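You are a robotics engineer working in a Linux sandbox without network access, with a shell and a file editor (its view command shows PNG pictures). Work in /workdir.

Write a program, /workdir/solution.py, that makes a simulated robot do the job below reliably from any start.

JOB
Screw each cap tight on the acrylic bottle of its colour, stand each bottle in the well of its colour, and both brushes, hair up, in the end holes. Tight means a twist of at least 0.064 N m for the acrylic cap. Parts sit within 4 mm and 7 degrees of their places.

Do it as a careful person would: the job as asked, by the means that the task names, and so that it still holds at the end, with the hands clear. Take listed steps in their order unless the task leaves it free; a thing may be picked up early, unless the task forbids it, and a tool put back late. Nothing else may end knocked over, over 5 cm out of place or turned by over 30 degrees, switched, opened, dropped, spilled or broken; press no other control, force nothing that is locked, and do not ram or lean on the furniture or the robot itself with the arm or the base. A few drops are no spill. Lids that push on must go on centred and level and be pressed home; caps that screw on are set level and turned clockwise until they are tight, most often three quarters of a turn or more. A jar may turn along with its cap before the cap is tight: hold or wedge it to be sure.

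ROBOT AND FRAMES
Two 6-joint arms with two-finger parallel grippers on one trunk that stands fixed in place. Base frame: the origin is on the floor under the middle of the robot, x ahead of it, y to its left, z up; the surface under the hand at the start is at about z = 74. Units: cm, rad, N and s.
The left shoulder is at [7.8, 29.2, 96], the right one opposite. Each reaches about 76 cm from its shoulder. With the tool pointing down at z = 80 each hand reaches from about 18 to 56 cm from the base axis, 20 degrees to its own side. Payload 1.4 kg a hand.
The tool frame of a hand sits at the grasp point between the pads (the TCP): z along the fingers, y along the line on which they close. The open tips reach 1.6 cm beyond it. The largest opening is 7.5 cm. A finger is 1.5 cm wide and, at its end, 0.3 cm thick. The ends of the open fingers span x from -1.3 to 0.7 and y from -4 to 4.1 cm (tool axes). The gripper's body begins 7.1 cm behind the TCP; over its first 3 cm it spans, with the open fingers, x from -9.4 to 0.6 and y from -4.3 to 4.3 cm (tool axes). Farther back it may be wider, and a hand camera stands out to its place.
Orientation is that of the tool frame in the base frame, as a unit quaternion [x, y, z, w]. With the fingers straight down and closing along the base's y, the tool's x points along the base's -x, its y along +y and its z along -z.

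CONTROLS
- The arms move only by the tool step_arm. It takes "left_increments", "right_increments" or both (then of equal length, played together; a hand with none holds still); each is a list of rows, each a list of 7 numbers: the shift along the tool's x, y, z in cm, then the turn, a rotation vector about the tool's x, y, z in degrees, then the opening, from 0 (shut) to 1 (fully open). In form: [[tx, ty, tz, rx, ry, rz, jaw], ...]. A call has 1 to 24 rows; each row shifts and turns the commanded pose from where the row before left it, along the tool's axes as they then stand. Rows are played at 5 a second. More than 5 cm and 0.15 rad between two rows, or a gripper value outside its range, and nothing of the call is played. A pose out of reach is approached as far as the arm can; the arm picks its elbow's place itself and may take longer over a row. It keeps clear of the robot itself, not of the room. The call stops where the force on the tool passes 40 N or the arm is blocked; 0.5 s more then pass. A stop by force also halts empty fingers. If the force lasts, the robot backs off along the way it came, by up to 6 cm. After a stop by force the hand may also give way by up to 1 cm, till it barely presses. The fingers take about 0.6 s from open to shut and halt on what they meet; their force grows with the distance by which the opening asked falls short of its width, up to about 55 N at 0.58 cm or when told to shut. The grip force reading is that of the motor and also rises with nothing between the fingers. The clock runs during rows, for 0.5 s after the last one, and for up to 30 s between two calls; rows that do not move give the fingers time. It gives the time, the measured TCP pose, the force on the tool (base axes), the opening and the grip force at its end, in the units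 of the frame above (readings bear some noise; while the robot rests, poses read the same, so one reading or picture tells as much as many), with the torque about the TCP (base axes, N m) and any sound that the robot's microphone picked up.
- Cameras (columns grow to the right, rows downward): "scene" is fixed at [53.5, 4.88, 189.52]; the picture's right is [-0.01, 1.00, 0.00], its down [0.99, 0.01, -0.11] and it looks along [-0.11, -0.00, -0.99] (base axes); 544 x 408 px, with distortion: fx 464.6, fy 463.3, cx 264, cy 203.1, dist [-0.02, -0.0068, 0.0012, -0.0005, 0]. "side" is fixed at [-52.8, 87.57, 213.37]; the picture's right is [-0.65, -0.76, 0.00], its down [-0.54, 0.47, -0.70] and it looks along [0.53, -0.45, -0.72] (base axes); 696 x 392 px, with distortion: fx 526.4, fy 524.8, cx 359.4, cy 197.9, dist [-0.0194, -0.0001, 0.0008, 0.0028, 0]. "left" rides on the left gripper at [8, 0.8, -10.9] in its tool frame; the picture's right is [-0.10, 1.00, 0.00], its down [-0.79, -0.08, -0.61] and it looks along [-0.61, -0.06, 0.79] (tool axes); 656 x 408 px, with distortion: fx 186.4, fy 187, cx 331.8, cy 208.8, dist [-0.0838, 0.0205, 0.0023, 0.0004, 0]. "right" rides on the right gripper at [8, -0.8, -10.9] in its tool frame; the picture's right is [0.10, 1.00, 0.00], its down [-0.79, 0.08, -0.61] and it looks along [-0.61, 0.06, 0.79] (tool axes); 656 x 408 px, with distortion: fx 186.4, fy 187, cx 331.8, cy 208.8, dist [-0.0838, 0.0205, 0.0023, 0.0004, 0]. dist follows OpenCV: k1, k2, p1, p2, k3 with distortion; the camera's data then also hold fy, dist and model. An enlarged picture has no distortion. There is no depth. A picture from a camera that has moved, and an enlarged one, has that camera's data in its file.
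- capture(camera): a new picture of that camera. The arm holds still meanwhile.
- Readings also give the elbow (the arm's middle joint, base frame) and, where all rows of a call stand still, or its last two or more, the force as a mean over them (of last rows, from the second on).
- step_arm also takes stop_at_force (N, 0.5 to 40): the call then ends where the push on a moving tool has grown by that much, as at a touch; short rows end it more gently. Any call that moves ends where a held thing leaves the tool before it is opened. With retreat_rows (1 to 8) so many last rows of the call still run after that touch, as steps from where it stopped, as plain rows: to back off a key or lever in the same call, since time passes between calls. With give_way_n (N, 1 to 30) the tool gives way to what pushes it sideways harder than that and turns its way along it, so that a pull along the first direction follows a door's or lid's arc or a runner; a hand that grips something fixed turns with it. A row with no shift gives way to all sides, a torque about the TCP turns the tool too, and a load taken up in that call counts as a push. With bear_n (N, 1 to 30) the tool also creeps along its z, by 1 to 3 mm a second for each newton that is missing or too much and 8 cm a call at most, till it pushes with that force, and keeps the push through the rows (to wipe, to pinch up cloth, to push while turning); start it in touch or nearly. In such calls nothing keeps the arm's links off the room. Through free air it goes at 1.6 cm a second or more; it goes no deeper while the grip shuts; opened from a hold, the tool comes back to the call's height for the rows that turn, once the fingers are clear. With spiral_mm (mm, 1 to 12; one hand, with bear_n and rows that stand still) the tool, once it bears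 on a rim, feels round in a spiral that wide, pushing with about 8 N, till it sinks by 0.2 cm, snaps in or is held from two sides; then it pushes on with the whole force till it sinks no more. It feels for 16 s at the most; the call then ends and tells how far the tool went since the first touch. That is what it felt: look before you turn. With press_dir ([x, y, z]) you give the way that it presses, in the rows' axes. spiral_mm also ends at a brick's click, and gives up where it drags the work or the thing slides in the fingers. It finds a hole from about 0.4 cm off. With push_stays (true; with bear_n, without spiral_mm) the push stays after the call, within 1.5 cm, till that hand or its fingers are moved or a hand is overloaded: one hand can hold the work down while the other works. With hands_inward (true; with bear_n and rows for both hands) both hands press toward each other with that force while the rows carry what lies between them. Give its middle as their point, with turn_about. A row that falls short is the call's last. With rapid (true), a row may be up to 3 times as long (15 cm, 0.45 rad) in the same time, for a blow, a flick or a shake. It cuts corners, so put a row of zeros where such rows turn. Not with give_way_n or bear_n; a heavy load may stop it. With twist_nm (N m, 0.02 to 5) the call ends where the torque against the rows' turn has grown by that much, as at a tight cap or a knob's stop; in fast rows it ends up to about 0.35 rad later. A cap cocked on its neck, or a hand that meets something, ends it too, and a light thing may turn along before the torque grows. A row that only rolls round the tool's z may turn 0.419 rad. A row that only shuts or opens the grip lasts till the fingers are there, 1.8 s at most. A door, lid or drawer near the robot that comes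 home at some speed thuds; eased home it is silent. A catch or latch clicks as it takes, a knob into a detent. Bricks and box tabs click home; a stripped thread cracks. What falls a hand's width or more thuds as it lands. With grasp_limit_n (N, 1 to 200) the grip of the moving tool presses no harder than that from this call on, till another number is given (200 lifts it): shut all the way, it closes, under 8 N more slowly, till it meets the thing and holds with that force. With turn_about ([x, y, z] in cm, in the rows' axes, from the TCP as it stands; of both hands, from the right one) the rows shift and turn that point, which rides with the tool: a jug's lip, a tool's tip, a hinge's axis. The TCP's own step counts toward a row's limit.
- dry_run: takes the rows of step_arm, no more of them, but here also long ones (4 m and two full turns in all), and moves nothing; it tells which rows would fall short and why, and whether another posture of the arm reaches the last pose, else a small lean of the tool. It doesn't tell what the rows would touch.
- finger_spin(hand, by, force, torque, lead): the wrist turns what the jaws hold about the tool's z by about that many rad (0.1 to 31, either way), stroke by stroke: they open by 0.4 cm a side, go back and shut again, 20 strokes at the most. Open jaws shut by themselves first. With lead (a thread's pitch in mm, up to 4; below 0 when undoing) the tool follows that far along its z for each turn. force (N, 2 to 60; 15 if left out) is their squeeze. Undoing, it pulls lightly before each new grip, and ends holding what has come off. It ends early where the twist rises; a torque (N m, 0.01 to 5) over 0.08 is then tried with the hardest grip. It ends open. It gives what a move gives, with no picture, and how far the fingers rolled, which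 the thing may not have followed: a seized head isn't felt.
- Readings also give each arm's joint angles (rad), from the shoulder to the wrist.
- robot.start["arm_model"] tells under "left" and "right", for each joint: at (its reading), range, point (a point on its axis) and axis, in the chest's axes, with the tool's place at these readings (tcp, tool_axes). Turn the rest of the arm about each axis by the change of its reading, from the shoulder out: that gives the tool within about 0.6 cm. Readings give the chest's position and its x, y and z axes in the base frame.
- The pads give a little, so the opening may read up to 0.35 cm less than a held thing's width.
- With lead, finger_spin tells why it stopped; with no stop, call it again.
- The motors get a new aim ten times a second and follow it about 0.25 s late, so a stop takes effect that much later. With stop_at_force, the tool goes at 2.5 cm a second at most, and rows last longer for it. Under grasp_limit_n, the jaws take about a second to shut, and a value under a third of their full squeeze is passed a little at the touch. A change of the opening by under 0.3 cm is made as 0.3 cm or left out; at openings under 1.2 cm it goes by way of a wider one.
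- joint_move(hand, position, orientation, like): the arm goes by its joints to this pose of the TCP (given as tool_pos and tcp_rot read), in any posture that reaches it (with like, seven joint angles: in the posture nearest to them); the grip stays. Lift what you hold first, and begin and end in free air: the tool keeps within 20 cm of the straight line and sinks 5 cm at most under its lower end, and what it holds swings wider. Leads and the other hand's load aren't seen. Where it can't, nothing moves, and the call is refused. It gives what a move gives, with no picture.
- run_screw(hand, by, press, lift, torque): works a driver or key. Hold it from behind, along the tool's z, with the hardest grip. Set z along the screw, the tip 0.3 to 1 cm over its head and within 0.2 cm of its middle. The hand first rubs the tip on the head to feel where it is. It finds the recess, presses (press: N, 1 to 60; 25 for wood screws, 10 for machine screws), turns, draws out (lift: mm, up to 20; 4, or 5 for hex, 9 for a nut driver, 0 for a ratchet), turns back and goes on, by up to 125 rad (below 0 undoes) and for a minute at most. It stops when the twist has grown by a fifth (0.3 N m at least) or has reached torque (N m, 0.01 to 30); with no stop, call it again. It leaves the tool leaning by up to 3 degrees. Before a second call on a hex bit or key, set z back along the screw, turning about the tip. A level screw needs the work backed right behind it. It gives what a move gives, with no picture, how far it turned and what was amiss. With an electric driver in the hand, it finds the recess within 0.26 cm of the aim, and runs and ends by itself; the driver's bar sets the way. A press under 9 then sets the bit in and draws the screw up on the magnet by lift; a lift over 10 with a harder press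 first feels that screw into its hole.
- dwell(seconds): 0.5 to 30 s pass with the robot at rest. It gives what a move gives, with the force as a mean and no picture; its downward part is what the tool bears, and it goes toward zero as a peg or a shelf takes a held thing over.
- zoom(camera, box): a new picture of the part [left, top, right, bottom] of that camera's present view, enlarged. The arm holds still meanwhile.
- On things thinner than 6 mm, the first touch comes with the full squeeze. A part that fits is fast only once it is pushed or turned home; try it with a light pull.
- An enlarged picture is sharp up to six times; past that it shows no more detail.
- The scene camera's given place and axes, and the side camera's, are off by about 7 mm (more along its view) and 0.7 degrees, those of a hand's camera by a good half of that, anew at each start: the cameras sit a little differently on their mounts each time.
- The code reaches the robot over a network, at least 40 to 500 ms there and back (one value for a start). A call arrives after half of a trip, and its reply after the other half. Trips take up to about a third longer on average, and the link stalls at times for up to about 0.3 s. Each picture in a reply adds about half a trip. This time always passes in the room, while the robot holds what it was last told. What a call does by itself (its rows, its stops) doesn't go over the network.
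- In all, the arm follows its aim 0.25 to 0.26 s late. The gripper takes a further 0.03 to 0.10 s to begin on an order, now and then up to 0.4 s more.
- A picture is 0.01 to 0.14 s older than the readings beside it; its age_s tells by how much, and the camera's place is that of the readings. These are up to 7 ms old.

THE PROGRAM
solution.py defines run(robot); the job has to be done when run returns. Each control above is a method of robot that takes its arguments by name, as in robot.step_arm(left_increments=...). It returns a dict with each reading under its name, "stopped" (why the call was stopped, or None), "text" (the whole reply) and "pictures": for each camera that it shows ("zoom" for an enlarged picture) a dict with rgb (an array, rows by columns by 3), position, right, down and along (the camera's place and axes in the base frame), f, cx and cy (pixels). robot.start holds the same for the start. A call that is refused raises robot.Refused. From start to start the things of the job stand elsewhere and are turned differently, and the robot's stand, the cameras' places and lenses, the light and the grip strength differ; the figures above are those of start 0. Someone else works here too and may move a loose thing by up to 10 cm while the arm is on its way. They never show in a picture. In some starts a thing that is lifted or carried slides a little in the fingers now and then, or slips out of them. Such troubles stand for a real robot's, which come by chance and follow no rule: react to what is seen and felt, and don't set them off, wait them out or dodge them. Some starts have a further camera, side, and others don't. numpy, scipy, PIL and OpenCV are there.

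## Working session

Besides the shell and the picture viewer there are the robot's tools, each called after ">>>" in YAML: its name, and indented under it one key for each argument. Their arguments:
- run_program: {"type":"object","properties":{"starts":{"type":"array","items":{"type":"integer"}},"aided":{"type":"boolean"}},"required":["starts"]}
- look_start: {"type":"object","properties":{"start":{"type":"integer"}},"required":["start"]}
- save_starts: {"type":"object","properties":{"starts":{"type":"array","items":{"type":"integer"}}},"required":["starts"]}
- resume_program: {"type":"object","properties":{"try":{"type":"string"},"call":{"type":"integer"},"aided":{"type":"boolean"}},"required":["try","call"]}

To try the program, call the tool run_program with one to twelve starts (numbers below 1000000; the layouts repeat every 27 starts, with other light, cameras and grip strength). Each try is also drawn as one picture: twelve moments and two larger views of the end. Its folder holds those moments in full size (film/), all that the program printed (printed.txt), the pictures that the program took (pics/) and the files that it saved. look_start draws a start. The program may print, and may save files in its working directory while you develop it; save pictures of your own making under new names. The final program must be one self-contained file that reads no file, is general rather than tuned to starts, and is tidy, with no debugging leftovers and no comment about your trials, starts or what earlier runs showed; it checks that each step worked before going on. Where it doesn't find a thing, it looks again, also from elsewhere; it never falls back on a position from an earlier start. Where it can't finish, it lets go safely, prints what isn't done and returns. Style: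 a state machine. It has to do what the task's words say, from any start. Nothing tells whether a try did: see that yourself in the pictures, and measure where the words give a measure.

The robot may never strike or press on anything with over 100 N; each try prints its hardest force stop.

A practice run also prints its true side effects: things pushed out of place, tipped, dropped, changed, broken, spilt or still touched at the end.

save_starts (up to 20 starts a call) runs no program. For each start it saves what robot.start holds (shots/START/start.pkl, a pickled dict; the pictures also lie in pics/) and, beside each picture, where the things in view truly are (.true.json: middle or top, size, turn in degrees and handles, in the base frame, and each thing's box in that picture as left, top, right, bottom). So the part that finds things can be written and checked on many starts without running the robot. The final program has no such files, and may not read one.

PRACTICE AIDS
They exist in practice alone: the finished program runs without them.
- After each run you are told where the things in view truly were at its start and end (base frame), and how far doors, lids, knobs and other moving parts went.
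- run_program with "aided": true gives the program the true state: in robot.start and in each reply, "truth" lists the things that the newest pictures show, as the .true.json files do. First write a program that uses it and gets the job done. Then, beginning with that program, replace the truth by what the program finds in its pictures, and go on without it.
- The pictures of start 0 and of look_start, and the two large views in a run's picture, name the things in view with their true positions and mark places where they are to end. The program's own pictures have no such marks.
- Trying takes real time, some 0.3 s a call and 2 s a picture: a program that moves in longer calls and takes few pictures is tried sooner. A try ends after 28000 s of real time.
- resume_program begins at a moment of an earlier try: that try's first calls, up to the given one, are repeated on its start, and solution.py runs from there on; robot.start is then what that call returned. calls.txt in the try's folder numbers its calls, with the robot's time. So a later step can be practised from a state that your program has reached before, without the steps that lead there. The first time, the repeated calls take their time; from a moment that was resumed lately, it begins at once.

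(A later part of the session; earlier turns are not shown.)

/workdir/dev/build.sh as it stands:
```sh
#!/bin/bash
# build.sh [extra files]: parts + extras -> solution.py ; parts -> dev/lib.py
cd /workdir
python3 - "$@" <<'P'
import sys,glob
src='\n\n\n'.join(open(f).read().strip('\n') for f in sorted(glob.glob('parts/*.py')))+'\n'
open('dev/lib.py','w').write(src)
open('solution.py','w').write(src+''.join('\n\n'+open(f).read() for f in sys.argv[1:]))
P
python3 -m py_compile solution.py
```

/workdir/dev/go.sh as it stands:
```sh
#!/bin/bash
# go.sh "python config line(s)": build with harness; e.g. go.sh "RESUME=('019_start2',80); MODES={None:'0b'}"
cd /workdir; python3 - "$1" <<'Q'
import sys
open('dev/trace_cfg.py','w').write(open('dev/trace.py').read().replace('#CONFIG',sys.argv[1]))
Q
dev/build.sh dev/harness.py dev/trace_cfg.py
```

View /workdir/view/b.png

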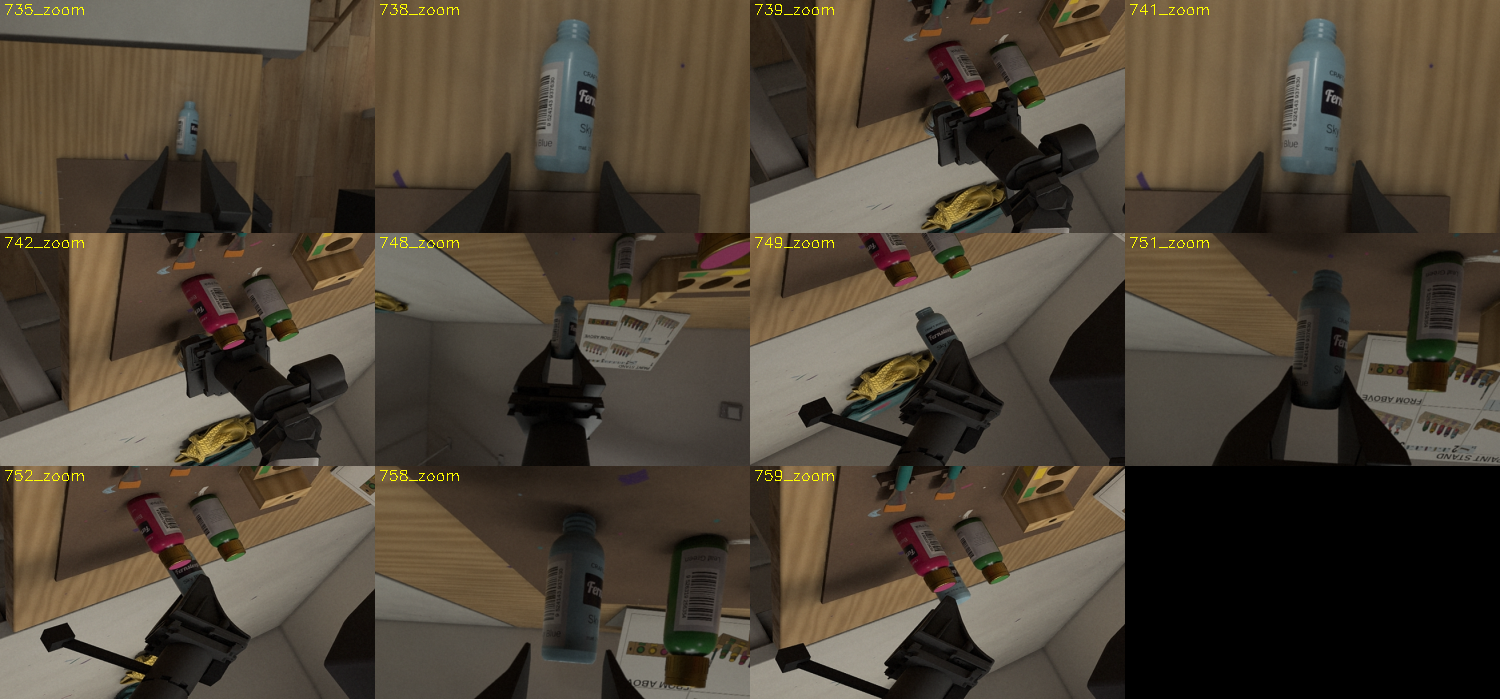

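View /workdir/view/a.png

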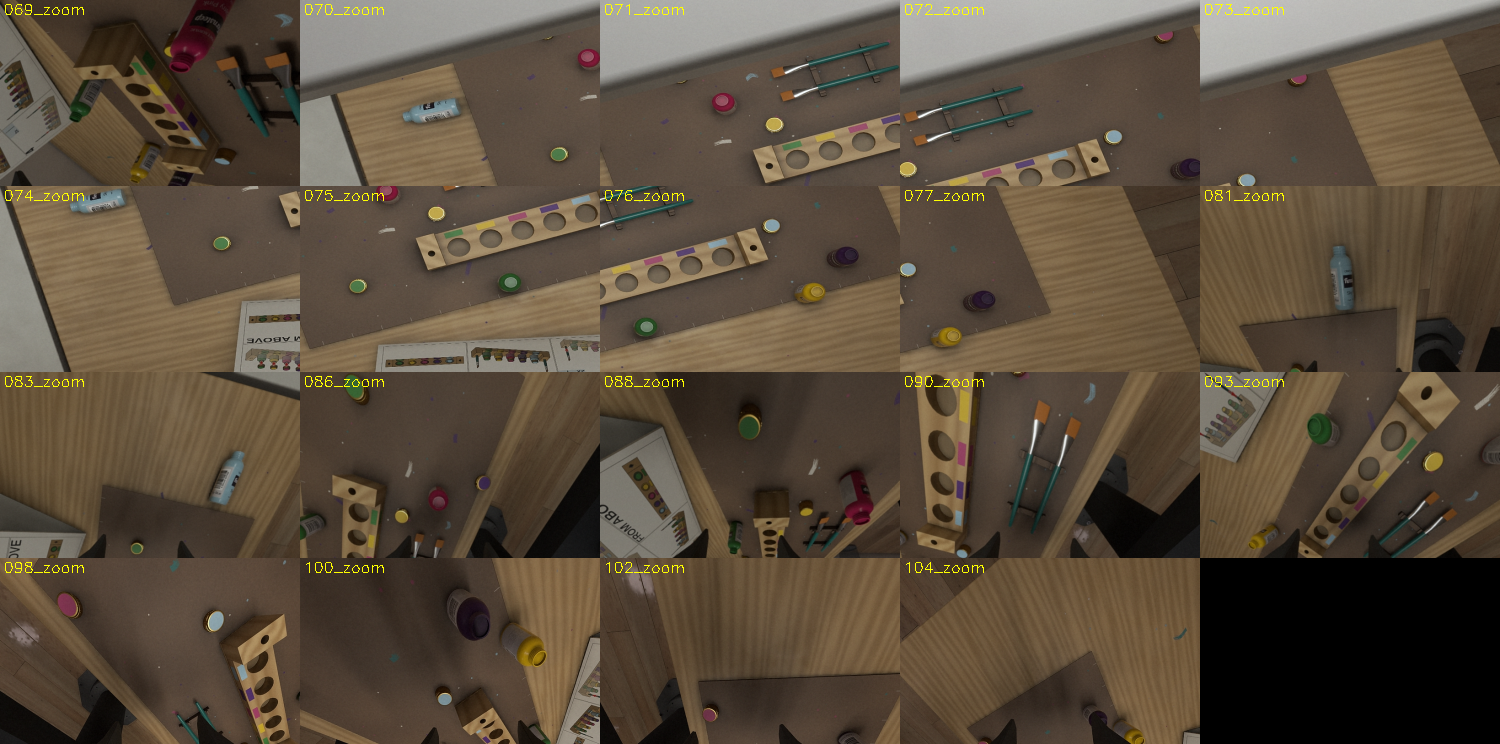

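```bash
cd /workdir; dev/go.sh "MODES={None:'',203:'4',201:None}; MOST_STEPS=100; MOST_SEARCHES=1"
```

```text
(no output)
```

>>> run_program:
  starts: [201,203,211,230,257,232,234,237,238,216,222,284]
  aided: true

```text
start 201: the program ran to its end; ended at 2236 s after 1215 calls; force stops 0; side effects: none; picture: runs/033_start201/film.png
truly, at the start (base frame, cm): acrylic bottle middle [67.4, -13.9, 79.0], turned 112.0 degrees; acrylic bottle middle [52.7, 24.2, 79.0], turned -155.0 degrees; acrylic bottle middle [43.4, -11.4, 79.0], turned -133.0 degrees; acrylic bottle middle [49.0, 42.3, 79.0], turned 23.0 degrees; acrylic bottle middle [67.8, 6.3, 79.0], turned -1.0 degrees; shader brush middle [41.0, 3.3, 76.3], turned -1.0 degrees; shader brush middle [45.8, 3.3, 76.3], turned -1.0 degrees; acrylic cap middle [37.7, 24.1, 75.6], turned 147.0 degrees; acrylic cap middle [56.0, -32.0, 75.6], turned -155.0 degrees; acrylic cap middle [44.7, 20.8, 75.6], turned -168.0 degrees; acrylic cap middle [43.8, -36.5, 75.6], turned 11.0 degrees; acrylic cap middle [50.6, -32.9, 75.6], turned 18.0 degrees; painting board middle [53.0, 3.0, 75.1], turned -90.0 degrees; paint stand middle [57.6, 3.0, 77.9], turned -90.0 degrees
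truly, at the end (base frame, cm): acrylic bottle middle [57.9, 13.9, 79.6], turned -121.0 degrees; acrylic bottle middle [57.9, 8.5, 79.6], turned -127.0 degrees; acrylic bottle middle [58.0, 3.0, 79.6], turned -150.0 degrees; acrylic bottle middle [57.8, -2.3, 79.6], turned -44.0 degrees; acrylic bottle middle [57.9, -7.8, 79.6], turned -21.0 degrees; shader brush middle [58.0, -12.3, 84.9], turned -12.0 degrees; shader brush middle [57.8, 18.2, 84.9], turned 2.0 degrees; acrylic cap middle [57.9, 13.9, 84.0], turned 113.0 degrees; acrylic cap middle [57.9, 8.5, 84.0], turned -101.0 degrees; acrylic cap middle [58.0, 3.0, 84.0], turned 99.0 degrees; acrylic cap middle [57.8, -2.3, 84.0], turned 21.0 degrees; acrylic cap middle [57.9, -7.8, 84.0], turned 58.0 degrees
PICK: the cap of well 2 is not to be seen where it should be
PLACE: the right arm was stopped: stopped in row 8 (right hand): the held thing left the tool; the commanded pose is now the measured one
All caps are tight, and all bottles and brushes stand in their places.
calls 1215 t 2236.1 cpu 128 MB 312

start 203: the program ran to its end; ended at 529 s after 305 calls; force stops 0; side effects: none; picture: runs/033_start203/film.png
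truly, at the start (base frame, cm): acrylic bottle middle [41.0, -52.8, 75.8], turned 176.0 degrees; acrylic bottle middle [58.9, 21.7, 79.0], turned -1.0 degrees; acrylic bottle middle [39.5, -25.4, 79.0], turned -58.0 degrees; acrylic bottle middle [63.8, 14.5, 79.0], turned 69.0 degrees; acrylic bottle middle [62.0, -12.3, 79.0], turned 69.0 degrees; shader brush middle [36.0, -6.7, 76.3], turned -1.0 degrees; shader brush middle [40.8, -6.7, 76.3], turned -1.0 degrees; acrylic cap middle [49.5, 13.5, 75.6], turned 162.0 degrees; acrylic cap middle [31.7, -30.7, 75.6], turned -70.0 degrees; acrylic cap middle [33.2, 27.7, 75.6], turned 51.0 degrees; acrylic cap middle [45.4, -19.2, 75.6], turned -16.0 degrees; acrylic cap middle [55.2, -35.7, 75.6], turned -42.0 degrees; painting board middle [48.0, -7.0, 75.1], turned -90.0 degrees; paint stand middle [52.6, -7.0, 77.9], turned -90.0 degrees
truly, at the end (base frame, cm): acrylic bottle middle [52.9, 3.9, 79.6], turned -9.0 degrees; acrylic bottle middle [58.9, 21.7, 79.0], turned -1.0 degrees; acrylic bottle middle [39.5, -25.4, 79.0], turned -58.0 degrees; acrylic bottle middle [63.8, 14.5, 79.0], turned 69.0 degrees; acrylic bottle middle [62.0, -12.3, 79.0], turned 69.0 degrees; shader brush middle [36.0, -6.7, 76.3], turned -1.0 degrees; shader brush middle [40.8, -6.7, 76.3], turned -1.0 degrees; acrylic cap middle [52.9, 3.9, 84.0], turned 18.0 degrees; acrylic cap middle [31.7, -30.7, 75.6], turned -70.0 degrees; acrylic cap middle [33.2, 27.7, 75.6], turned 51.0 degrees; acrylic cap middle [45.4, -19.2, 75.6], turned -16.0 degrees; acrylic cap middle [55.2, -35.7, 75.6], turned -42.0 degrees
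Not done: the cap on the bottle of well 1 is not tight.
Not done: the cap on the bottle of well 2 is not tight.
Not done: the cap on the bottle of well 3 is not tight.
Not done: the cap on the bottle of well 4 is not tight.
Not done: the bottle of well 1 is not in its place.
Not done: the bottle of well 2 is not in its place.
Not done: the bottle of well 3 is not in its place.
Not done: the bottle of well 4 is not in its place.
Not done: a brush is not in its place.
Not done: a brush is not in its place.
calls 305 t 528.8 cpu 45 MB 297

start 211: the program ran to its end; ended at 208 s after 97 calls; force stops 0; side effects: none; picture: runs/033_start211/film.png
truly, at the start (base frame, cm): acrylic bottle middle [51.5, -26.2, 79.0], turned 13.0 degrees; acrylic bottle middle [36.5, 35.0, 79.0], turned 104.0 degrees; acrylic bottle middle [34.5, -17.3, 79.0], turned 127.0 degrees; acrylic bottle middle [27.2, 44.4, 75.7], turned -174.0 degrees; acrylic bottle middle [54.9, 12.3, 79.0], turned 7.0 degrees; shader brush middle [31.0, -1.7, 76.3], turned -1.0 degrees; shader brush middle [35.8, -1.7, 76.3], turned -1.0 degrees; acrylic cap middle [30.3, 19.2, 75.6], turned -46.0 degrees; acrylic cap middle [31.3, -41.4, 75.6], turned -173.0 degrees; acrylic cap middle [51.1, 28.5, 75.6], turned -173.0 degrees; acrylic cap middle [46.5, -40.6, 75.6], turned 78.0 degrees; acrylic cap middle [46.2, -35.2, 75.6], turned -90.0 degrees; paint stand middle [47.6, -2.0, 77.9], turned -90.0 degrees; painting board middle [43.0, -2.0, 75.1], turned -90.0 degrees
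truly, at the end (base frame, cm): acrylic bottle middle [51.5, -26.2, 79.0], turned 13.0 degrees; acrylic bottle middle [36.5, 35.0, 79.0], turned 104.0 degrees; acrylic bottle middle [34.5, -17.3, 79.0], turned 127.0 degrees; acrylic bottle middle [27.2, 44.4, 75.7], turned -174.0 degrees; acrylic bottle middle [54.9, 12.3, 79.0], turned 7.0 degrees; shader brush middle [31.0, -1.7, 76.3], turned -1.0 degrees; shader brush middle [35.8, -1.7, 76.3], turned -1.0 degrees; acrylic cap middle [30.3, 19.2, 75.6], turned -46.0 degrees; acrylic cap middle [31.3, -41.4, 75.6], turned -173.0 degrees; acrylic cap middle [51.1, 28.5, 75.6], turned -173.0 degrees; acrylic cap middle [46.5, -40.6, 75.6], turned 78.0 degrees; acrylic cap middle [46.2, -35.2, 75.6], turned -90.0 degrees
Not done: the cap on the bottle of well 1 is not tight.
Not done: the cap on the bottle of well 2 is not tight.
Not done: the cap on the bottle of well 3 is not tight.
Not done: the cap on the bottle of well 4 is not tight.
Not done: the cap on the bottle of well 5 is not tight.
Not done: the bottle of well 1 is not in its place.
Not done: the bottle of well 2 is not in its place.
Not done: the bottle of well 3 is not in its place.
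Not done: the bottle of well 4 is not in its place.
Not done: the bottle of well 5 is not in its place.
Not done: a brush is not in its place.
Not done: a brush is not in its place.
calls 97 t 208.3 cpu 20 MB 298

start 230: the program ran to its end; ended at 204 s after 99 calls; force stops 0; side effects: none; picture: runs/033_start230/film.png
truly, at the start (base frame, cm): acrylic bottle middle [41.0, -52.8, 75.8], turned 176.0 degrees; acrylic bottle middle [58.9, 21.7, 79.0], turned -1.0 degrees; acrylic bottle middle [39.5, -25.4, 79.0], turned -58.0 degrees; acrylic bottle middle [63.8, 14.5, 79.0], turned 69.0 degrees; acrylic bottle middle [62.0, -12.3, 79.0], turned 69.0 degrees; shader brush middle [36.0, -6.7, 76.3], turned -1.0 degrees; shader brush middle [40.8, -6.7, 76.3], turned -1.0 degrees; acrylic cap middle [49.5, 13.5, 75.6], turned 162.0 degrees; acrylic cap middle [31.7, -30.7, 75.6], turned -70.0 degrees; acrylic cap middle [33.2, 27.7, 75.6], turned 51.0 degrees; acrylic cap middle [45.4, -19.2, 75.6], turned -16.0 degrees; acrylic cap middle [55.2, -35.7, 75.6], turned -42.0 degrees; painting board middle [48.0, -7.0, 75.1], turned -90.0 degrees; paint stand middle [52.6, -7.0, 77.9], turned -90.0 degrees
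truly, at the end (base frame, cm): acrylic bottle middle [41.0, -52.8, 75.8], turned 176.0 degrees; acrylic bottle middle [58.9, 21.7, 79.0], turned -1.0 degrees; acrylic bottle middle [39.5, -25.4, 79.0], turned -58.0 degrees; acrylic bottle middle [63.8, 14.5, 79.0], turned 69.0 degrees; acrylic bottle middle [62.0, -12.3, 79.0], turned 69.0 degrees; shader brush middle [36.0, -6.7, 76.3], turned -1.0 degrees; shader brush middle [40.8, -6.7, 76.3], turned -1.0 degrees; acrylic cap middle [49.5, 13.5, 75.6], turned 162.0 degrees; acrylic cap middle [31.7, -30.7, 75.6], turned -70.0 degrees; acrylic cap middle [33.2, 27.7, 75.6], turned 51.0 degrees; acrylic cap middle [45.4, -19.2, 75.6], turned -16.0 degrees; acrylic cap middle [55.2, -35.7, 75.6], turned -42.0 degrees
Not done: the cap on the bottle of well 1 is not tight.
Not done: the cap on the bottle of well 2 is not tight.
Not done: the cap on the bottle of well 3 is not tight.
Not done: the cap on the bottle of well 4 is not tight.
Not done: the cap on the bottle of well 5 is not tight.
Not done: the bottle of well 1 is not in its place.
Not done: the bottle of well 2 is not in its place.
Not done: the bottle of well 3 is not in its place.
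Not done: the bottle of well 4 is not in its place.
Not done: the bottle of well 5 is not in its place.
Not done: a brush is not in its place.
Not done: a brush is not in its place.
calls 99 t 204.0 cpu 18 MB 299

start 257: the program ran to its end; ended at 227 s after 97 calls; force stops 0; side effects: none; picture: runs/033_start257/film.png
truly, at the start (base frame, cm): acrylic bottle middle [41.0, -52.8, 75.8], turned 176.0 degrees; acrylic bottle middle [58.9, 21.7, 79.0], turned -1.0 degrees; acrylic bottle middle [39.5, -25.4, 79.0], turned -58.0 degrees; acrylic bottle middle [63.8, 14.5, 79.0], turned 69.0 degrees; acrylic bottle middle [62.0, -12.3, 79.0], turned 69.0 degrees; shader brush middle [36.0, -6.7, 76.3], turned -1.0 degrees; shader brush middle [40.8, -6.7, 76.3], turned -1.0 degrees; acrylic cap middle [49.5, 13.5, 75.6], turned 162.0 degrees; acrylic cap middle [31.7, -30.7, 75.6], turned -70.0 degrees; acrylic cap middle [33.2, 27.7, 75.6], turned 51.0 degrees; acrylic cap middle [45.4, -19.2, 75.6], turned -16.0 degrees; acrylic cap middle [55.2, -35.7, 75.6], turned -42.0 degrees; painting board middle [48.0, -7.0, 75.1], turned -90.0 degrees; paint stand middle [52.6, -7.0, 77.9], turned -90.0 degrees
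truly, at the end (base frame, cm): acrylic bottle middle [41.0, -52.8, 75.8], turned 176.0 degrees; acrylic bottle middle [58.9, 21.7, 79.0], turned -1.0 degrees; acrylic bottle middle [39.5, -25.4, 79.0], turned -58.0 degrees; acrylic bottle middle [63.8, 14.5, 79.0], turned 69.0 degrees; acrylic bottle middle [62.0, -12.3, 79.0], turned 69.0 degrees; shader brush middle [36.0, -6.7, 76.3], turned -1.0 degrees; shader brush middle [40.8, -6.7, 76.3], turned -1.0 degrees; acrylic cap middle [49.5, 13.5, 75.6], turned 162.0 degrees; acrylic cap middle [31.7, -30.7, 75.6], turned -70.0 degrees; acrylic cap middle [33.2, 27.7, 75.6], turned 51.0 degrees; acrylic cap middle [45.4, -19.2, 75.6], turned -16.0 degrees; acrylic cap middle [55.2, -35.7, 75.6], turned -42.0 degrees
Not done: the cap on the bottle of well 1 is not tight.
Not done: the cap on the bottle of well 2 is not tight.
Not done: the cap on the bottle of well 3 is not tight.
Not done: the cap on the bottle of well 4 is not tight.
Not done: the cap on the bottle of well 5 is not tight.
Not done: the bottle of well 1 is not in its place.
Not done: the bottle of well 2 is not in its place.
Not done: the bottle of well 3 is not in its place.
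Not done: the bottle of well 4 is not in its place.
Not done: the bottle of well 5 is not in its place.
Not done: a brush is not in its place.
Not done: a brush is not in its place.
calls 97 t 226.9 cpu 20 MB 295

start 232: the program ran to its end; ended at 243 s after 96 calls; force stops 0; side effects: none; picture: runs/033_start232/film.png
truly, at the start (base frame, cm): acrylic bottle middle [51.1, -53.3, 75.8], turned 1.0 degrees; acrylic bottle middle [62.5, 3.1, 79.0], turned 1.0 degrees; acrylic bottle middle [59.0, -34.2, 79.0], turned -130.0 degrees; acrylic bottle middle [40.9, 17.6, 79.0], turned 171.0 degrees; acrylic bottle middle [62.9, -10.5, 79.0], turned -45.0 degrees; shader brush middle [36.0, -6.7, 76.3], turned -1.0 degrees; shader brush middle [40.8, -6.7, 76.3], turned -1.0 degrees; acrylic cap middle [54.5, 28.9, 75.6], turned -126.0 degrees; acrylic cap middle [37.7, -34.2, 75.6], turned 180.0 degrees; acrylic cap middle [30.7, 13.4, 75.4], turned 144.0 degrees; acrylic cap middle [30.8, -26.1, 75.4], turned -104.0 degrees; acrylic cap middle [45.0, -26.2, 75.6], turned -74.0 degrees; painting board middle [48.0, -7.0, 75.1], turned -90.0 degrees; paint stand middle [52.6, -7.0, 77.9], turned -90.0 degrees
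truly, at the end (base frame, cm): acrylic bottle middle [51.1, -53.3, 75.8], turned 1.0 degrees; acrylic bottle middle [62.5, 3.1, 79.0], turned 1.0 degrees; acrylic bottle middle [59.0, -34.2, 79.0], turned -130.0 degrees; acrylic bottle middle [40.9, 17.6, 79.0], turned 171.0 degrees; acrylic bottle middle [62.9, -10.5, 79.0], turned -45.0 degrees; shader brush middle [36.0, -6.7, 76.3], turned -1.0 degrees; shader brush middle [40.8, -6.7, 76.3], turned -1.0 degrees; acrylic cap middle [54.5, 28.9, 75.6], turned -126.0 degrees; acrylic cap middle [37.7, -34.2, 75.6], turned 180.0 degrees; acrylic cap middle [30.7, 13.4, 75.4], turned 144.0 degrees; acrylic cap middle [30.8, -26.1, 75.4], turned -104.0 degrees; acrylic cap middle [45.0, -26.2, 75.6], turned -74.0 degrees
Not done: the cap on the bottle of well 1 is not tight.
Not done: the cap on the bottle of well 2 is not tight.
Not done: the cap on the bottle of well 3 is not tight.
Not done: the cap on the bottle of well 4 is not tight.
Not done: the cap on the bottle of well 5 is not tight.
Not done: the bottle of well 1 is not in its place.
Not done: the bottle of well 2 is not in its place.
Not done: the bottle of well 3 is not in its place.
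Not done: the bottle of well 4 is not in its place.
Not done: the bottle of well 5 is not in its place.
Not done: a brush is not in its place.
Not done: a brush is not in its place.
calls 96 t 243.0 cpu 19 MB 297

start 234: the program ran to its end; ended at 204 s after 98 calls; force stops 0; side effects: none; picture: runs/033_start234/film.png
truly, at the start (base frame, cm): acrylic bottle middle [37.3, -53.3, 75.7], turned -177.0 degrees; acrylic bottle middle [33.0, 26.1, 79.0], turned 17.0 degrees; acrylic bottle middle [53.2, -33.1, 79.0], turned -99.0 degrees; acrylic bottle middle [34.5, 15.5, 79.0], turned 53.0 degrees; acrylic bottle middle [63.9, -6.1, 79.0], turned -123.0 degrees; shader brush middle [36.0, -6.7, 76.3], turned -1.0 degrees; shader brush middle [40.8, -6.7, 76.3], turned -1.0 degrees; acrylic cap middle [45.4, 6.0, 75.6], turned 80.0 degrees; acrylic cap middle [42.3, -20.2, 75.6], turned -91.0 degrees; acrylic cap middle [46.4, 22.8, 75.6], turned 23.0 degrees; acrylic cap middle [59.2, -35.4, 75.6], turned 34.0 degrees; acrylic cap middle [31.7, -39.2, 75.6], turned -132.0 degrees; painting board middle [48.0, -7.0, 75.1], turned -90.0 degrees; paint stand middle [52.6, -7.0, 77.9], turned -90.0 degrees
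truly, at the end (base frame, cm): acrylic bottle middle [37.3, -53.3, 75.7], turned -177.0 degrees; acrylic bottle middle [33.0, 26.1, 79.0], turned 17.0 degrees; acrylic bottle middle [53.2, -33.1, 79.0], turned -99.0 degrees; acrylic bottle middle [34.5, 15.5, 79.0], turned 53.0 degrees; acrylic bottle middle [63.9, -6.1, 79.0], turned -123.0 degrees; shader brush middle [36.0, -6.7, 76.3], turned -1.0 degrees; shader brush middle [40.8, -6.7, 76.3], turned -1.0 degrees; acrylic cap middle [45.4, 6.0, 75.6], turned 80.0 degrees; acrylic cap middle [42.3, -20.2, 75.6], turned -91.0 degrees; acrylic cap middle [46.4, 22.8, 75.6], turned 23.0 degrees; acrylic cap middle [59.2, -35.4, 75.6], turned 34.0 degrees; acrylic cap middle [31.7, -39.2, 75.6], turned -132.0 degrees
Not done: the cap on the bottle of well 1 is not tight.
Not done: the cap on the bottle of well 2 is not tight.
Not done: the cap on the bottle of well 3 is not tight.
Not done: the cap on the bottle of well 4 is not tight.
Not done: the cap on the bottle of well 5 is not tight.
Not done: the bottle of well 1 is not in its place.
Not done: the bottle of well 2 is not in its place.
Not done: the bottle of well 3 is not in its place.
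Not done: the bottle of well 4 is not in its place.
Not done: the bottle of well 5 is not in its place.
Not done: a brush is not in its place.
Not done: a brush is not in its place.
calls 98 t 203.9 cpu 20 MB 298

start 237: the program ran to its end; ended at 210 s after 97 calls; force stops 0; side effects: none; picture: runs/033_start237/film.png
truly, at the start (base frame, cm): acrylic bottle middle [26.1, -40.9, 79.0], turned -25.0 degrees; acrylic bottle middle [50.1, 0.2, 79.0], turned 5.0 degrees; acrylic bottle middle [35.4, -24.5, 79.0], turned -174.0 degrees; acrylic bottle middle [50.0, 30.0, 79.0], turned 16.0 degrees; acrylic bottle middle [32.5, 45.4, 75.8], turned 177.0 degrees; shader brush middle [26.0, -1.7, 76.3], turned -1.0 degrees; shader brush middle [30.8, -1.7, 76.3], turned -1.0 degrees; acrylic cap middle [53.2, 11.2, 75.6], turned -68.0 degrees; acrylic cap middle [34.9, -41.0, 75.6], turned -2.0 degrees; acrylic cap middle [51.1, 17.3, 75.6], turned 156.0 degrees; acrylic cap middle [21.8, -11.8, 75.6], turned 26.0 degrees; acrylic cap middle [20.2, -35.7, 75.3], turned -169.0 degrees; paint stand middle [42.6, -2.0, 77.9], turned -90.0 degrees; painting board middle [38.0, -2.0, 75.1], turned -90.0 degrees; paint stand leaflet middle [70.3, -12.1, 87.3], turned -78.0 degrees
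truly, at the end (base frame, cm): acrylic bottle middle [26.1, -40.9, 79.0], turned -25.0 degrees; acrylic bottle middle [50.1, 0.2, 79.0], turned 5.0 degrees; acrylic bottle middle [35.4, -24.5, 79.0], turned -174.0 degrees; acrylic bottle middle [50.0, 30.0, 79.0], turned 16.0 degrees; acrylic bottle middle [32.5, 45.4, 75.8], turned 177.0 degrees; shader brush middle [26.0, -1.7, 76.3], turned -1.0 degrees; shader brush middle [30.8, -1.7, 76.3], turned -1.0 degrees; acrylic cap middle [53.2, 11.2, 75.6], turned -68.0 degrees; acrylic cap middle [34.9, -41.0, 75.6], turned -2.0 degrees; acrylic cap middle [51.1, 17.3, 75.6], turned 156.0 degrees; acrylic cap middle [21.8, -11.8, 75.6], turned 26.0 degrees; acrylic cap middle [20.2, -35.7, 75.3], turned -169.0 degrees
Not done: the cap on the bottle of well 1 is not tight.
Not done: the cap on the bottle of well 2 is not tight.
Not done: the cap on the bottle of well 3 is not tight.
Not done: the cap on the bottle of well 4 is not tight.
Not done: the cap on the bottle of well 5 is not tight.
Not done: the bottle of well 1 is not in its place.
Not done: the bottle of well 2 is not in its place.
Not done: the bottle of well 3 is not in its place.
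Not done: the bottle of well 4 is not in its place.
Not done: the bottle of well 5 is not in its place.
Not done: a brush is not in its place.
Not done: a brush is not in its place.
calls 97 t 209.8 cpu 19 MB 297

start 238: the program ran to its end; ended at 216 s after 99 calls; force stops 0; side effects: none; picture: runs/033_start238/film.png
truly, at the start (base frame, cm): acrylic bottle middle [51.5, -26.2, 79.0], turned 13.0 degrees; acrylic bottle middle [36.5, 35.0, 79.0], turned 104.0 degrees; acrylic bottle middle [34.5, -17.3, 79.0], turned 127.0 degrees; acrylic bottle middle [27.2, 44.4, 75.7], turned -174.0 degrees; acrylic bottle middle [54.9, 12.3, 79.0], turned 7.0 degrees; shader brush middle [31.0, -1.7, 76.3], turned -1.0 degrees; shader brush middle [35.8, -1.7, 76.3], turned -1.0 degrees; acrylic cap middle [30.3, 19.2, 75.6], turned -46.0 degrees; acrylic cap middle [31.3, -41.4, 75.6], turned -173.0 degrees; acrylic cap middle [51.1, 28.5, 75.6], turned -173.0 degrees; acrylic cap middle [46.5, -40.6, 75.6], turned 78.0 degrees; acrylic cap middle [46.2, -35.2, 75.6], turned -90.0 degrees; painting board middle [43.0, -2.0, 75.1], turned -90.0 degrees; paint stand middle [47.6, -2.0, 77.9], turned -90.0 degrees
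truly, at the end (base frame, cm): acrylic bottle middle [51.5, -26.2, 79.0], turned 13.0 degrees; acrylic bottle middle [36.5, 35.0, 79.0], turned 104.0 degrees; acrylic bottle middle [34.5, -17.3, 79.0], turned 127.0 degrees; acrylic bottle middle [27.2, 44.4, 75.7], turned -174.0 degrees; acrylic bottle middle [54.9, 12.3, 79.0], turned 7.0 degrees; shader brush middle [31.0, -1.7, 76.3], turned -1.0 degrees; shader brush middle [35.8, -1.7, 76.3], turned -1.0 degrees; acrylic cap middle [30.3, 19.2, 75.6], turned -46.0 degrees; acrylic cap middle [31.3, -41.4, 75.6], turned -173.0 degrees; acrylic cap middle [51.1, 28.5, 75.6], turned -173.0 degrees; acrylic cap middle [46.5, -40.6, 75.6], turned 78.0 degrees; acrylic cap middle [46.2, -35.2, 75.6], turned -90.0 degrees
Not done: the cap on the bottle of well 1 is not tight.
Not done: the cap on the bottle of well 2 is not tight.
Not done: the cap on the bottle of well 3 is not tight.
Not done: the cap on the bottle of well 4 is not tight.
Not done: the cap on the bottle of well 5 is not tight.
Not done: the bottle of well 1 is not in its place.
Not done: the bottle of well 2 is not in its place.
Not done: the bottle of well 3 is not in its place.
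Not done: the bottle of well 4 is not in its place.
Not done: the bottle of well 5 is not in its place.
Not done: a brush is not in its place.
Not done: a brush is not in its place.
calls 99 t 216.4 cpu 20 MB 299

start 216: the program ran to its end; ended at 218 s after 110 calls; force stops 0; side effects: none; picture: runs/033_start216/film.png
truly, at the start (base frame, cm): acrylic bottle middle [39.0, -31.0, 79.0], turned 178.0 degrees; acrylic bottle middle [55.5, 17.2, 79.0], turned -157.0 degrees; acrylic bottle middle [32.7, -36.3, 79.0], turned 143.0 degrees; acrylic bottle middle [39.6, 49.9, 75.7], turned 176.0 degrees; acrylic bottle middle [47.3, 35.9, 79.0], turned 0.0 degrees; shader brush middle [31.0, 3.3, 76.3], turned -1.0 degrees; shader brush middle [35.8, 3.3, 76.3], turned -1.0 degrees; acrylic cap middle [60.1, 22.9, 75.5], turned 9.0 degrees; acrylic cap middle [34.0, -20.2, 75.6], turned 165.0 degrees; acrylic cap middle [40.3, 18.3, 75.6], turned 125.0 degrees; acrylic cap middle [49.6, -29.9, 75.6], turned 10.0 degrees; acrylic cap middle [54.3, -5.1, 75.6], turned -61.0 degrees; painting board middle [43.0, 3.0, 75.1], turned -90.0 degrees; paint stand middle [47.6, 3.0, 77.9], turned -90.0 degrees
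truly, at the end (base frame, cm): acrylic bottle middle [39.0, -31.0, 79.0], turned 178.0 degrees; acrylic bottle middle [55.5, 17.2, 79.0], turned -157.0 degrees; acrylic bottle middle [32.7, -36.3, 79.0], turned 143.0 degrees; acrylic bottle middle [39.6, 49.9, 75.7], turned 176.0 degrees; acrylic bottle middle [47.3, 35.9, 79.0], turned 0.0 degrees; shader brush middle [31.0, 3.3, 76.3], turned -1.0 degrees; shader brush middle [35.8, 3.3, 76.3], turned -1.0 degrees; acrylic cap middle [60.1, 22.9, 75.5], turned 9.0 degrees; acrylic cap middle [34.0, -20.2, 75.6], turned 165.0 degrees; acrylic cap middle [40.3, 18.3, 75.6], turned 125.0 degrees; acrylic cap middle [49.6, -29.9, 75.6], turned 10.0 degrees; acrylic cap middle [54.3, -5.1, 75.6], turned -61.0 degrees
START: row 1 steps farther than a row can; nothing moved
Not done: the cap on the bottle of well 1 is not tight.
Not done: the cap on the bottle of well 2 is not tight.
Not done: the cap on the bottle of well 3 is not tight.
Not done: the cap on the bottle of well 4 is not tight.
Not done: the cap on the bottle of well 5 is not tight.
Not done: the bottle of well 1 is not in its place.
Not done: the bottle of well 2 is not in its place.
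Not done: the bottle of well 3 is not in its place.
Not done: the bottle of well 4 is not in its place.
Not done: the bottle of well 5 is not in its place.
Not done: a brush is not in its place.
Not done: a brush is not in its place.
calls 109 t 217.7 cpu 20 MB 296

start 222: the program ran to its end; ended at 192 s after 95 calls; force stops 0; side effects: none; picture: runs/033_start222/film.png
truly, at the start (base frame, cm): acrylic bottle middle [27.0, -5.4, 79.0], turned -63.0 degrees; acrylic bottle middle [31.7, 55.2, 75.7], turned 175.0 degrees; acrylic bottle middle [31.5, -12.6, 79.0], turned -87.0 degrees; acrylic bottle middle [32.6, 34.3, 79.0], turned 108.0 degrees; acrylic bottle middle [48.9, 15.6, 79.0], turned 77.0 degrees; shader brush middle [21.0, 8.3, 76.3], turned -1.0 degrees; shader brush middle [25.8, 8.3, 76.3], turned -1.0 degrees; acrylic cap middle [20.6, 40.0, 75.6], turned -118.0 degrees; acrylic cap middle [17.3, -7.5, 75.6], turned -109.0 degrees; acrylic cap middle [39.4, 39.6, 75.6], turned -145.0 degrees; acrylic cap middle [31.0, -17.3, 75.6], turned 104.0 degrees; acrylic cap middle [24.3, -21.1, 75.6], turned -56.0 degrees; paint stand middle [37.6, 8.0, 77.9], turned -90.0 degrees; painting board middle [33.0, 8.0, 75.1], turned -90.0 degrees; paint stand leaflet middle [67.9, 11.7, 87.3], turned -82.0 degrees
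truly, at the end (base frame, cm): acrylic bottle middle [27.0, -5.4, 79.0], turned -63.0 degrees; acrylic bottle middle [31.7, 55.2, 75.7], turned 175.0 degrees; acrylic bottle middle [31.5, -12.6, 79.0], turned -87.0 degrees; acrylic bottle middle [32.6, 34.3, 79.0], turned 108.0 degrees; acrylic bottle middle [48.9, 15.6, 79.0], turned 77.0 degrees; shader brush middle [21.0, 8.3, 76.3], turned -1.0 degrees; shader brush middle [25.8, 8.3, 76.3], turned -1.0 degrees; acrylic cap middle [20.6, 40.0, 75.6], turned -118.0 degrees; acrylic cap middle [17.3, -7.5, 75.6], turned -109.0 degrees; acrylic cap middle [39.4, 39.6, 75.6], turned -145.0 degrees; acrylic cap middle [31.0, -17.3, 75.6], turned 104.0 degrees; acrylic cap middle [24.3, -21.1, 75.6], turned -56.0 degrees
Not done: the cap on the bottle of well 1 is not tight.
Not done: the cap on the bottle of well 2 is not tight.
Not done: the cap on the bottle of well 3 is not tight.
Not done: the cap on the bottle of well 4 is not tight.
Not done: the cap on the bottle of well 5 is not tight.
Not done: the bottle of well 1 is not in its place.
Not done: the bottle of well 2 is not in its place.
Not done: the bottle of well 3 is not in its place.
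Not done: the bottle of well 4 is not in its place.
Not done: the bottle of well 5 is not in its place.
Not done: a brush is not in its place.
Not done: a brush is not in its place.
calls 95 t 191.9 cpu 26 MB 299

start 284: the program ran to its end; ended at 224 s after 100 calls; force stops 0; side effects: none; picture: runs/033_start284/film.png
truly, at the start (base frame, cm): acrylic bottle middle [41.0, -52.8, 75.8], turned 176.0 degrees; acrylic bottle middle [58.9, 21.7, 79.0], turned -1.0 degrees; acrylic bottle middle [39.5, -25.4, 79.0], turned -58.0 degrees; acrylic bottle middle [63.8, 14.5, 79.0], turned 69.0 degrees; acrylic bottle middle [62.0, -12.3, 79.0], turned 69.0 degrees; shader brush middle [36.0, -6.7, 76.3], turned -1.0 degrees; shader brush middle [40.8, -6.7, 76.3], turned -1.0 degrees; acrylic cap middle [49.5, 13.5, 75.6], turned 162.0 degrees; acrylic cap middle [31.7, -30.7, 75.6], turned -70.0 degrees; acrylic cap middle [33.2, 27.7, 75.6], turned 51.0 degrees; acrylic cap middle [45.4, -19.2, 75.6], turned -16.0 degrees; acrylic cap middle [55.2, -35.7, 75.6], turned -42.0 degrees; painting board middle [48.0, -7.0, 75.1], turned -90.0 degrees; paint stand middle [52.6, -7.0, 77.9], turned -90.0 degrees
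truly, at the end (base frame, cm): acrylic bottle middle [41.0, -52.8, 75.8], turned 176.0 degrees; acrylic bottle middle [58.9, 21.7, 79.0], turned -1.0 degrees; acrylic bottle middle [39.5, -25.4, 79.0], turned -58.0 degrees; acrylic bottle middle [63.8, 14.5, 79.0], turned 69.0 degrees; acrylic bottle middle [62.0, -12.3, 79.0], turned 69.0 degrees; shader brush middle [36.0, -6.7, 76.3], turned -1.0 degrees; shader brush middle [40.8, -6.7, 76.3], turned -1.0 degrees; acrylic cap middle [49.5, 13.5, 75.6], turned 162.0 degrees; acrylic cap middle [31.7, -30.7, 75.6], turned -70.0 degrees; acrylic cap middle [33.2, 27.7, 75.6], turned 51.0 degrees; acrylic cap middle [45.4, -19.2, 75.6], turned -16.0 degrees; acrylic cap middle [55.2, -35.7, 75.6], turned -42.0 degrees
Not done: the cap on the bottle of well 1 is not tight.
Not done: the cap on the bottle of well 2 is not tight.
Not done: the cap on the bottle of well 3 is not tight.
Not done: the cap on the bottle of well 4 is not tight.
Not done: the cap on the bottle of well 5 is not tight.
Not done: the bottle of well 1 is not in its place.
Not done: the bottle of well 2 is not in its place.
Not done: the bottle of well 3 is not in its place.
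Not done: the bottle of well 4 is not in its place.
Not done: the bottle of well 5 is not in its place.
Not done: a brush is not in its place.
Not done: a brush is not in its place.
calls 100 t 223.6 cpu 20 MB 299
```

```bash
cd /workdir; head -40 runs/033_start216/log.txt | cut -c1-220; head -30 runs/033_start216/calls.txt | tr '\n' ';'; cat dev/t_sends.py; cat dev/t_rec.py | head -40
```

```text
START call 0 t 0 cpu 0 
      stand #6 (array([ 0.08, -0.13,  0.  ]), np.float64(-1.98))
  !!! Refused('row 1 steps farther than a row can; nothing moved') Traceback (most recent call last):
  File "solution.py", line 2328, in g
    try: return f(job)
                ~^^^^^
  File "solution.py", line 2118, in start
    self.early_views = [view for arm in worker.arms[::-1] for view in worker.calibrate(arm)]
                                                                      ~~~~~~~~~~~~~~~~^^^^^
  File "solution.py", line 1742, in calibrate
    self.move(arm, q[np.argsort(-apart)])
    ~~~~~~~~~^^^^^^^^^^^^^^^^^^^^^^^^^^^^
  File "solution.py", line 1665, in move
    self.travel(arm, goals, stride)
    ~~~~~~~~~~~^^^^^^^^^^^^^^^^^^^^
  File "solution.py", line 1648, in travel
    return arm.follow(path, stride)
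           ~~~~~~~~~~^^^^^^^^^^^^^^
  File "solution.py", line 703, in follow
    stopped = self.send(part)
  File "solution.py", line 2274, in g
    r=f(*a,**k)
  File "solution.py", line 670, in send
    reply = self.read(self.robot.step_arm(**{self.name + "_increments": rows.tolist()}, **options))
                      ~~~~~~~~~~~~~~~~~~~^^^^^^^^^^^^^^^^^^^^^^^^^^^^^^^^^^^^^^^^^^^^^^^^^^^^^^^^^
  File "solution.py", line 2223, in g
    s.last=f(**kw); s.n+=1; s.t=s.last.get('t',s.t)
           ~^^^^^^
    return self._answer()
           ~~~~~~~~~~~~^^
Refused: row 1 steps farther than a row can; nothing moved

RECOVER call 14 t 28 cpu 2 
START call 15 t 30 cpu 2 
      stand #20 (array([ 0.07, -0.13, -0.  ]), np.float64(-1.98))
   cal right 8 0.77 [ 0.17  0.08  0.96  0.2  -0.89 -0.61] [ 1.41 -0.05  0.14] [-0.45 -0.71 -0.4   0.08 -0.02] [0.15 0.15 0.19]
   cal left 8 0.95 [-0.46  0.3   0.17  2.99 -0.46  1.67] [ 2.09  0.08 -0.34] [ 0.24 -0.59 -0.15 -0.35 -0.03] [0.67 0.15 0.  ]
1 0.8 s joint_move;2 1.6 s joint_move;3 5.6 s step_arm;4 10.0 s step_arm;5 10.1 s zoom;6 11.0 s zoom;7 12.1 s joint_move;8 17.4 s step_arm;9 17.5 s zoom;10 21.4 s step_arm;11 21.5 s zoom;12 25.2 s step_arm;13 28.4 s step_arm;14 28.5 s zoom;15 29.7 s joint_move;16 30.5 s joint_move;17 31.3 s joint_move;18 36.3 s step_arm;19 36.4 s zoom;20 37.4 s zoom;21 38.5 s joint_move;22 41.9 s step_arm;23 44.9 s step_arm;24 45.0 s zoom;25 48.9 s step_arm;26 49.0 s zoom;27 52.7 s step_arm;28 55.9 s step_arm;29 56.0 s zoom;30 60.1 s step_arm;import sys; sys.path.insert(0,'/workdir/dev')
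from ld import *
S=unpickle('runs/%s/sends.pkl'%sys.argv[1]); a,b=int(sys.argv[2]),int(sys.argv[3])
for s in S:
    if a<=s['n']<=b:
        A=s['aims'][-1]; p=forward(s['side'],np.array([A,s['q']]))[0]
        print(s['n'],'%.0f'%s['t'],s['side'],'/'.join(s['where'][:3])[:28].ljust(28),len(s['aims']),'q',s['q'],'aim-q',np.round((A-s['q'])*1000).astype(int),'d',p[0]-p[1],'F',s['force'],(s['stopped'] or '')[:20])
import sys; sys.path.insert(0,'/workdir/dev')
from ld import *
def finger_mask(view):
    (tcp,axes),gap=view.hand
    mask=np.zeros(view.rgb.shape[:2],np.uint8)
    finger=np.array([(x,gap/2+y,z+0.05) for z,back,thick in FINGER for x in (back-0.1,FINGER_FRONT+0.1) for y in (-0.05,thick+0.15)])
    palm=np.stack(grid([-9.6,0.8],[-6,6],[-5.6,-8]),1)
    for part in (finger,finger*[1,-1,1],palm):
        cv2.fillConvexPoly(mask,cv2.convexHull(np.clip(view.project(tcp+part@axes.T),-2e4,2e4).astype(np.int32)),1)
    return mask.astype(np.float32)
_IDX={}
def picfile(run,v):
    if run not in _IDX: _IDX[run]=[(f[:-5]+'.png',json.load(open(f))) for f in sorted(glob.glob('/workdir/runs/%s/pics/*_zoom.json'%run))]
    return min(_IDX[run],key=lambda e:norm(e[1]['position']-v.stated_place)+10*norm(e[1]['along']-v.stated_axes[:,2])+abs(e[1]['f']-v.focal[0])+abs(e[1]['cx']-v.centre[0])+abs(e[1]['cy']-v.centre[1]))[0]
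def hydrate(run,v):
    v.rgb=cv2.imread(picfile(run,v))[:,:,::-1].copy(); v.hidden=finger_mask(v) if hasattr(v,'hand') else None
    return v
def records(run): return unpickle('/workdir/runs/%s/rec.pkl'%run)
def show(v,th,solids=(),size=420,dots=True):
    p,t,u=th.shape.outline(th.middle,th.axis,v.place); u=u&in_sight(p,v.place,[th]); p=p+label_shifts(th,v); px,n=project_edges(v,p,t)
    u=u&v.shows(px,4)&in_sight(p,v.place,solids); off,found=nearest_edges(v.softened,px,n,2.5)
    allp=v.project(p); c=(allp.min(0)+allp.max(0))/2; r=np.ptp(allp,axis=0).max()*.58
    M=np.array([[size/2/r,0,size/2-c[0]*size/2/r],[0,size/2/r,size/2-c[1]*size/2/r]])
    out=cv2.warpAffine(np.clip(v.rgb[:,:,::-1]*1.3,0,255).astype(np.uint8),M,(size,size),flags=cv2.INTER_CUBIC)
    if dots:
      for x,ok in zip(px[u],(found&(np.abs(off)<1.3))[u]): cv2.circle(out,tuple((M@np.append(x,1)).round().astype(int).clip(-999,999)),1 if ok else 2,(0,255,0) if ok else (0,0,255),-1)
    return out
if __name__=='__main__':
    run=sys.argv[1]; R=records(run); ims=[];labs=[]
    for c in map(int,sys.argv[2:]):
        rs=[r for r in R if r['views'][0].call==c and np.min(r['slack'])<.01]
        for name in sorted({r['thing'].shape.name for r in rs}):
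            r=max([r for r in rs if r['thing'].shape.name==name],key=lambda r:r['share']); v=hydrate(run,r['views'][0])
            ims.append(show(v,r['out'],r['solids'])); labs.append('%d %.2f %.0fpx/cm'%(c,r['share'],v.scale_at(r['out'].middle)))
    tile(ims,4,'view/a.png',labs)
```

```bash
cd /workdir; python3 dev/t_sends.py 033_start216 0 20 | cut -c1-200
```

```text
3 6 1 follow/travel/park           17 q [-1.18 -0.08  1.68  1.32  0.6  -1.82] aim-q [ -3  -4   6 -12 -16  -9] d [0.17 0.06 0.21] F [-0.5  4.2  3.3] 
4 10 -1 follow/travel/park           19 q [-1.18 -0.08  1.68  1.32  0.59 -1.82] aim-q [  0  -2   1  -5 -12 -14] d [ 0.18 -0.02  0.23] F [ 0.2 -2.7  1.7] 
8 17 -1 follow/travel/move           23 q [0.66 0.52 1.36 0.79 1.66 0.24] aim-q [ 1  7 -5 -8  9 12] d [ 0.3   0.15 -0.07] F [-4.5 -4.5 -0.7] 
10 21 -1 follow/travel/move           15 q [0.88 0.87 0.8  1.3  2.09 1.81] aim-q [-1  2  4  2  6  9] d [ 0.05 -0.19 -0.18] F [ -7.  -10.6  -2.1] 
12 25 -1 follow/travel/move           14 q [0.56 0.82 0.97 1.2  1.41 0.15] aim-q [  1   0 -11  -1 -16 -31] d [0.12 0.27 0.3 ] F [9.7 6.  0.4] 
13 28 -1 follow/travel/move           13 q [ 0.32  0.78  1.08  1.13  0.86 -1.17] aim-q [  0  -1  -8  -1 -11 -16] d [0.19 0.24 0.32] F [ 0.9  0.1 -2.1] 
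18 36 -1 follow/travel/park           22 q [-1.18 -0.08  1.68  1.33  0.59 -1.82] aim-q [  1  -4   2   3 -12 -12] d [0.13 0.2  0.2 ] F [ 1.6 -4.9  2.2] 
```

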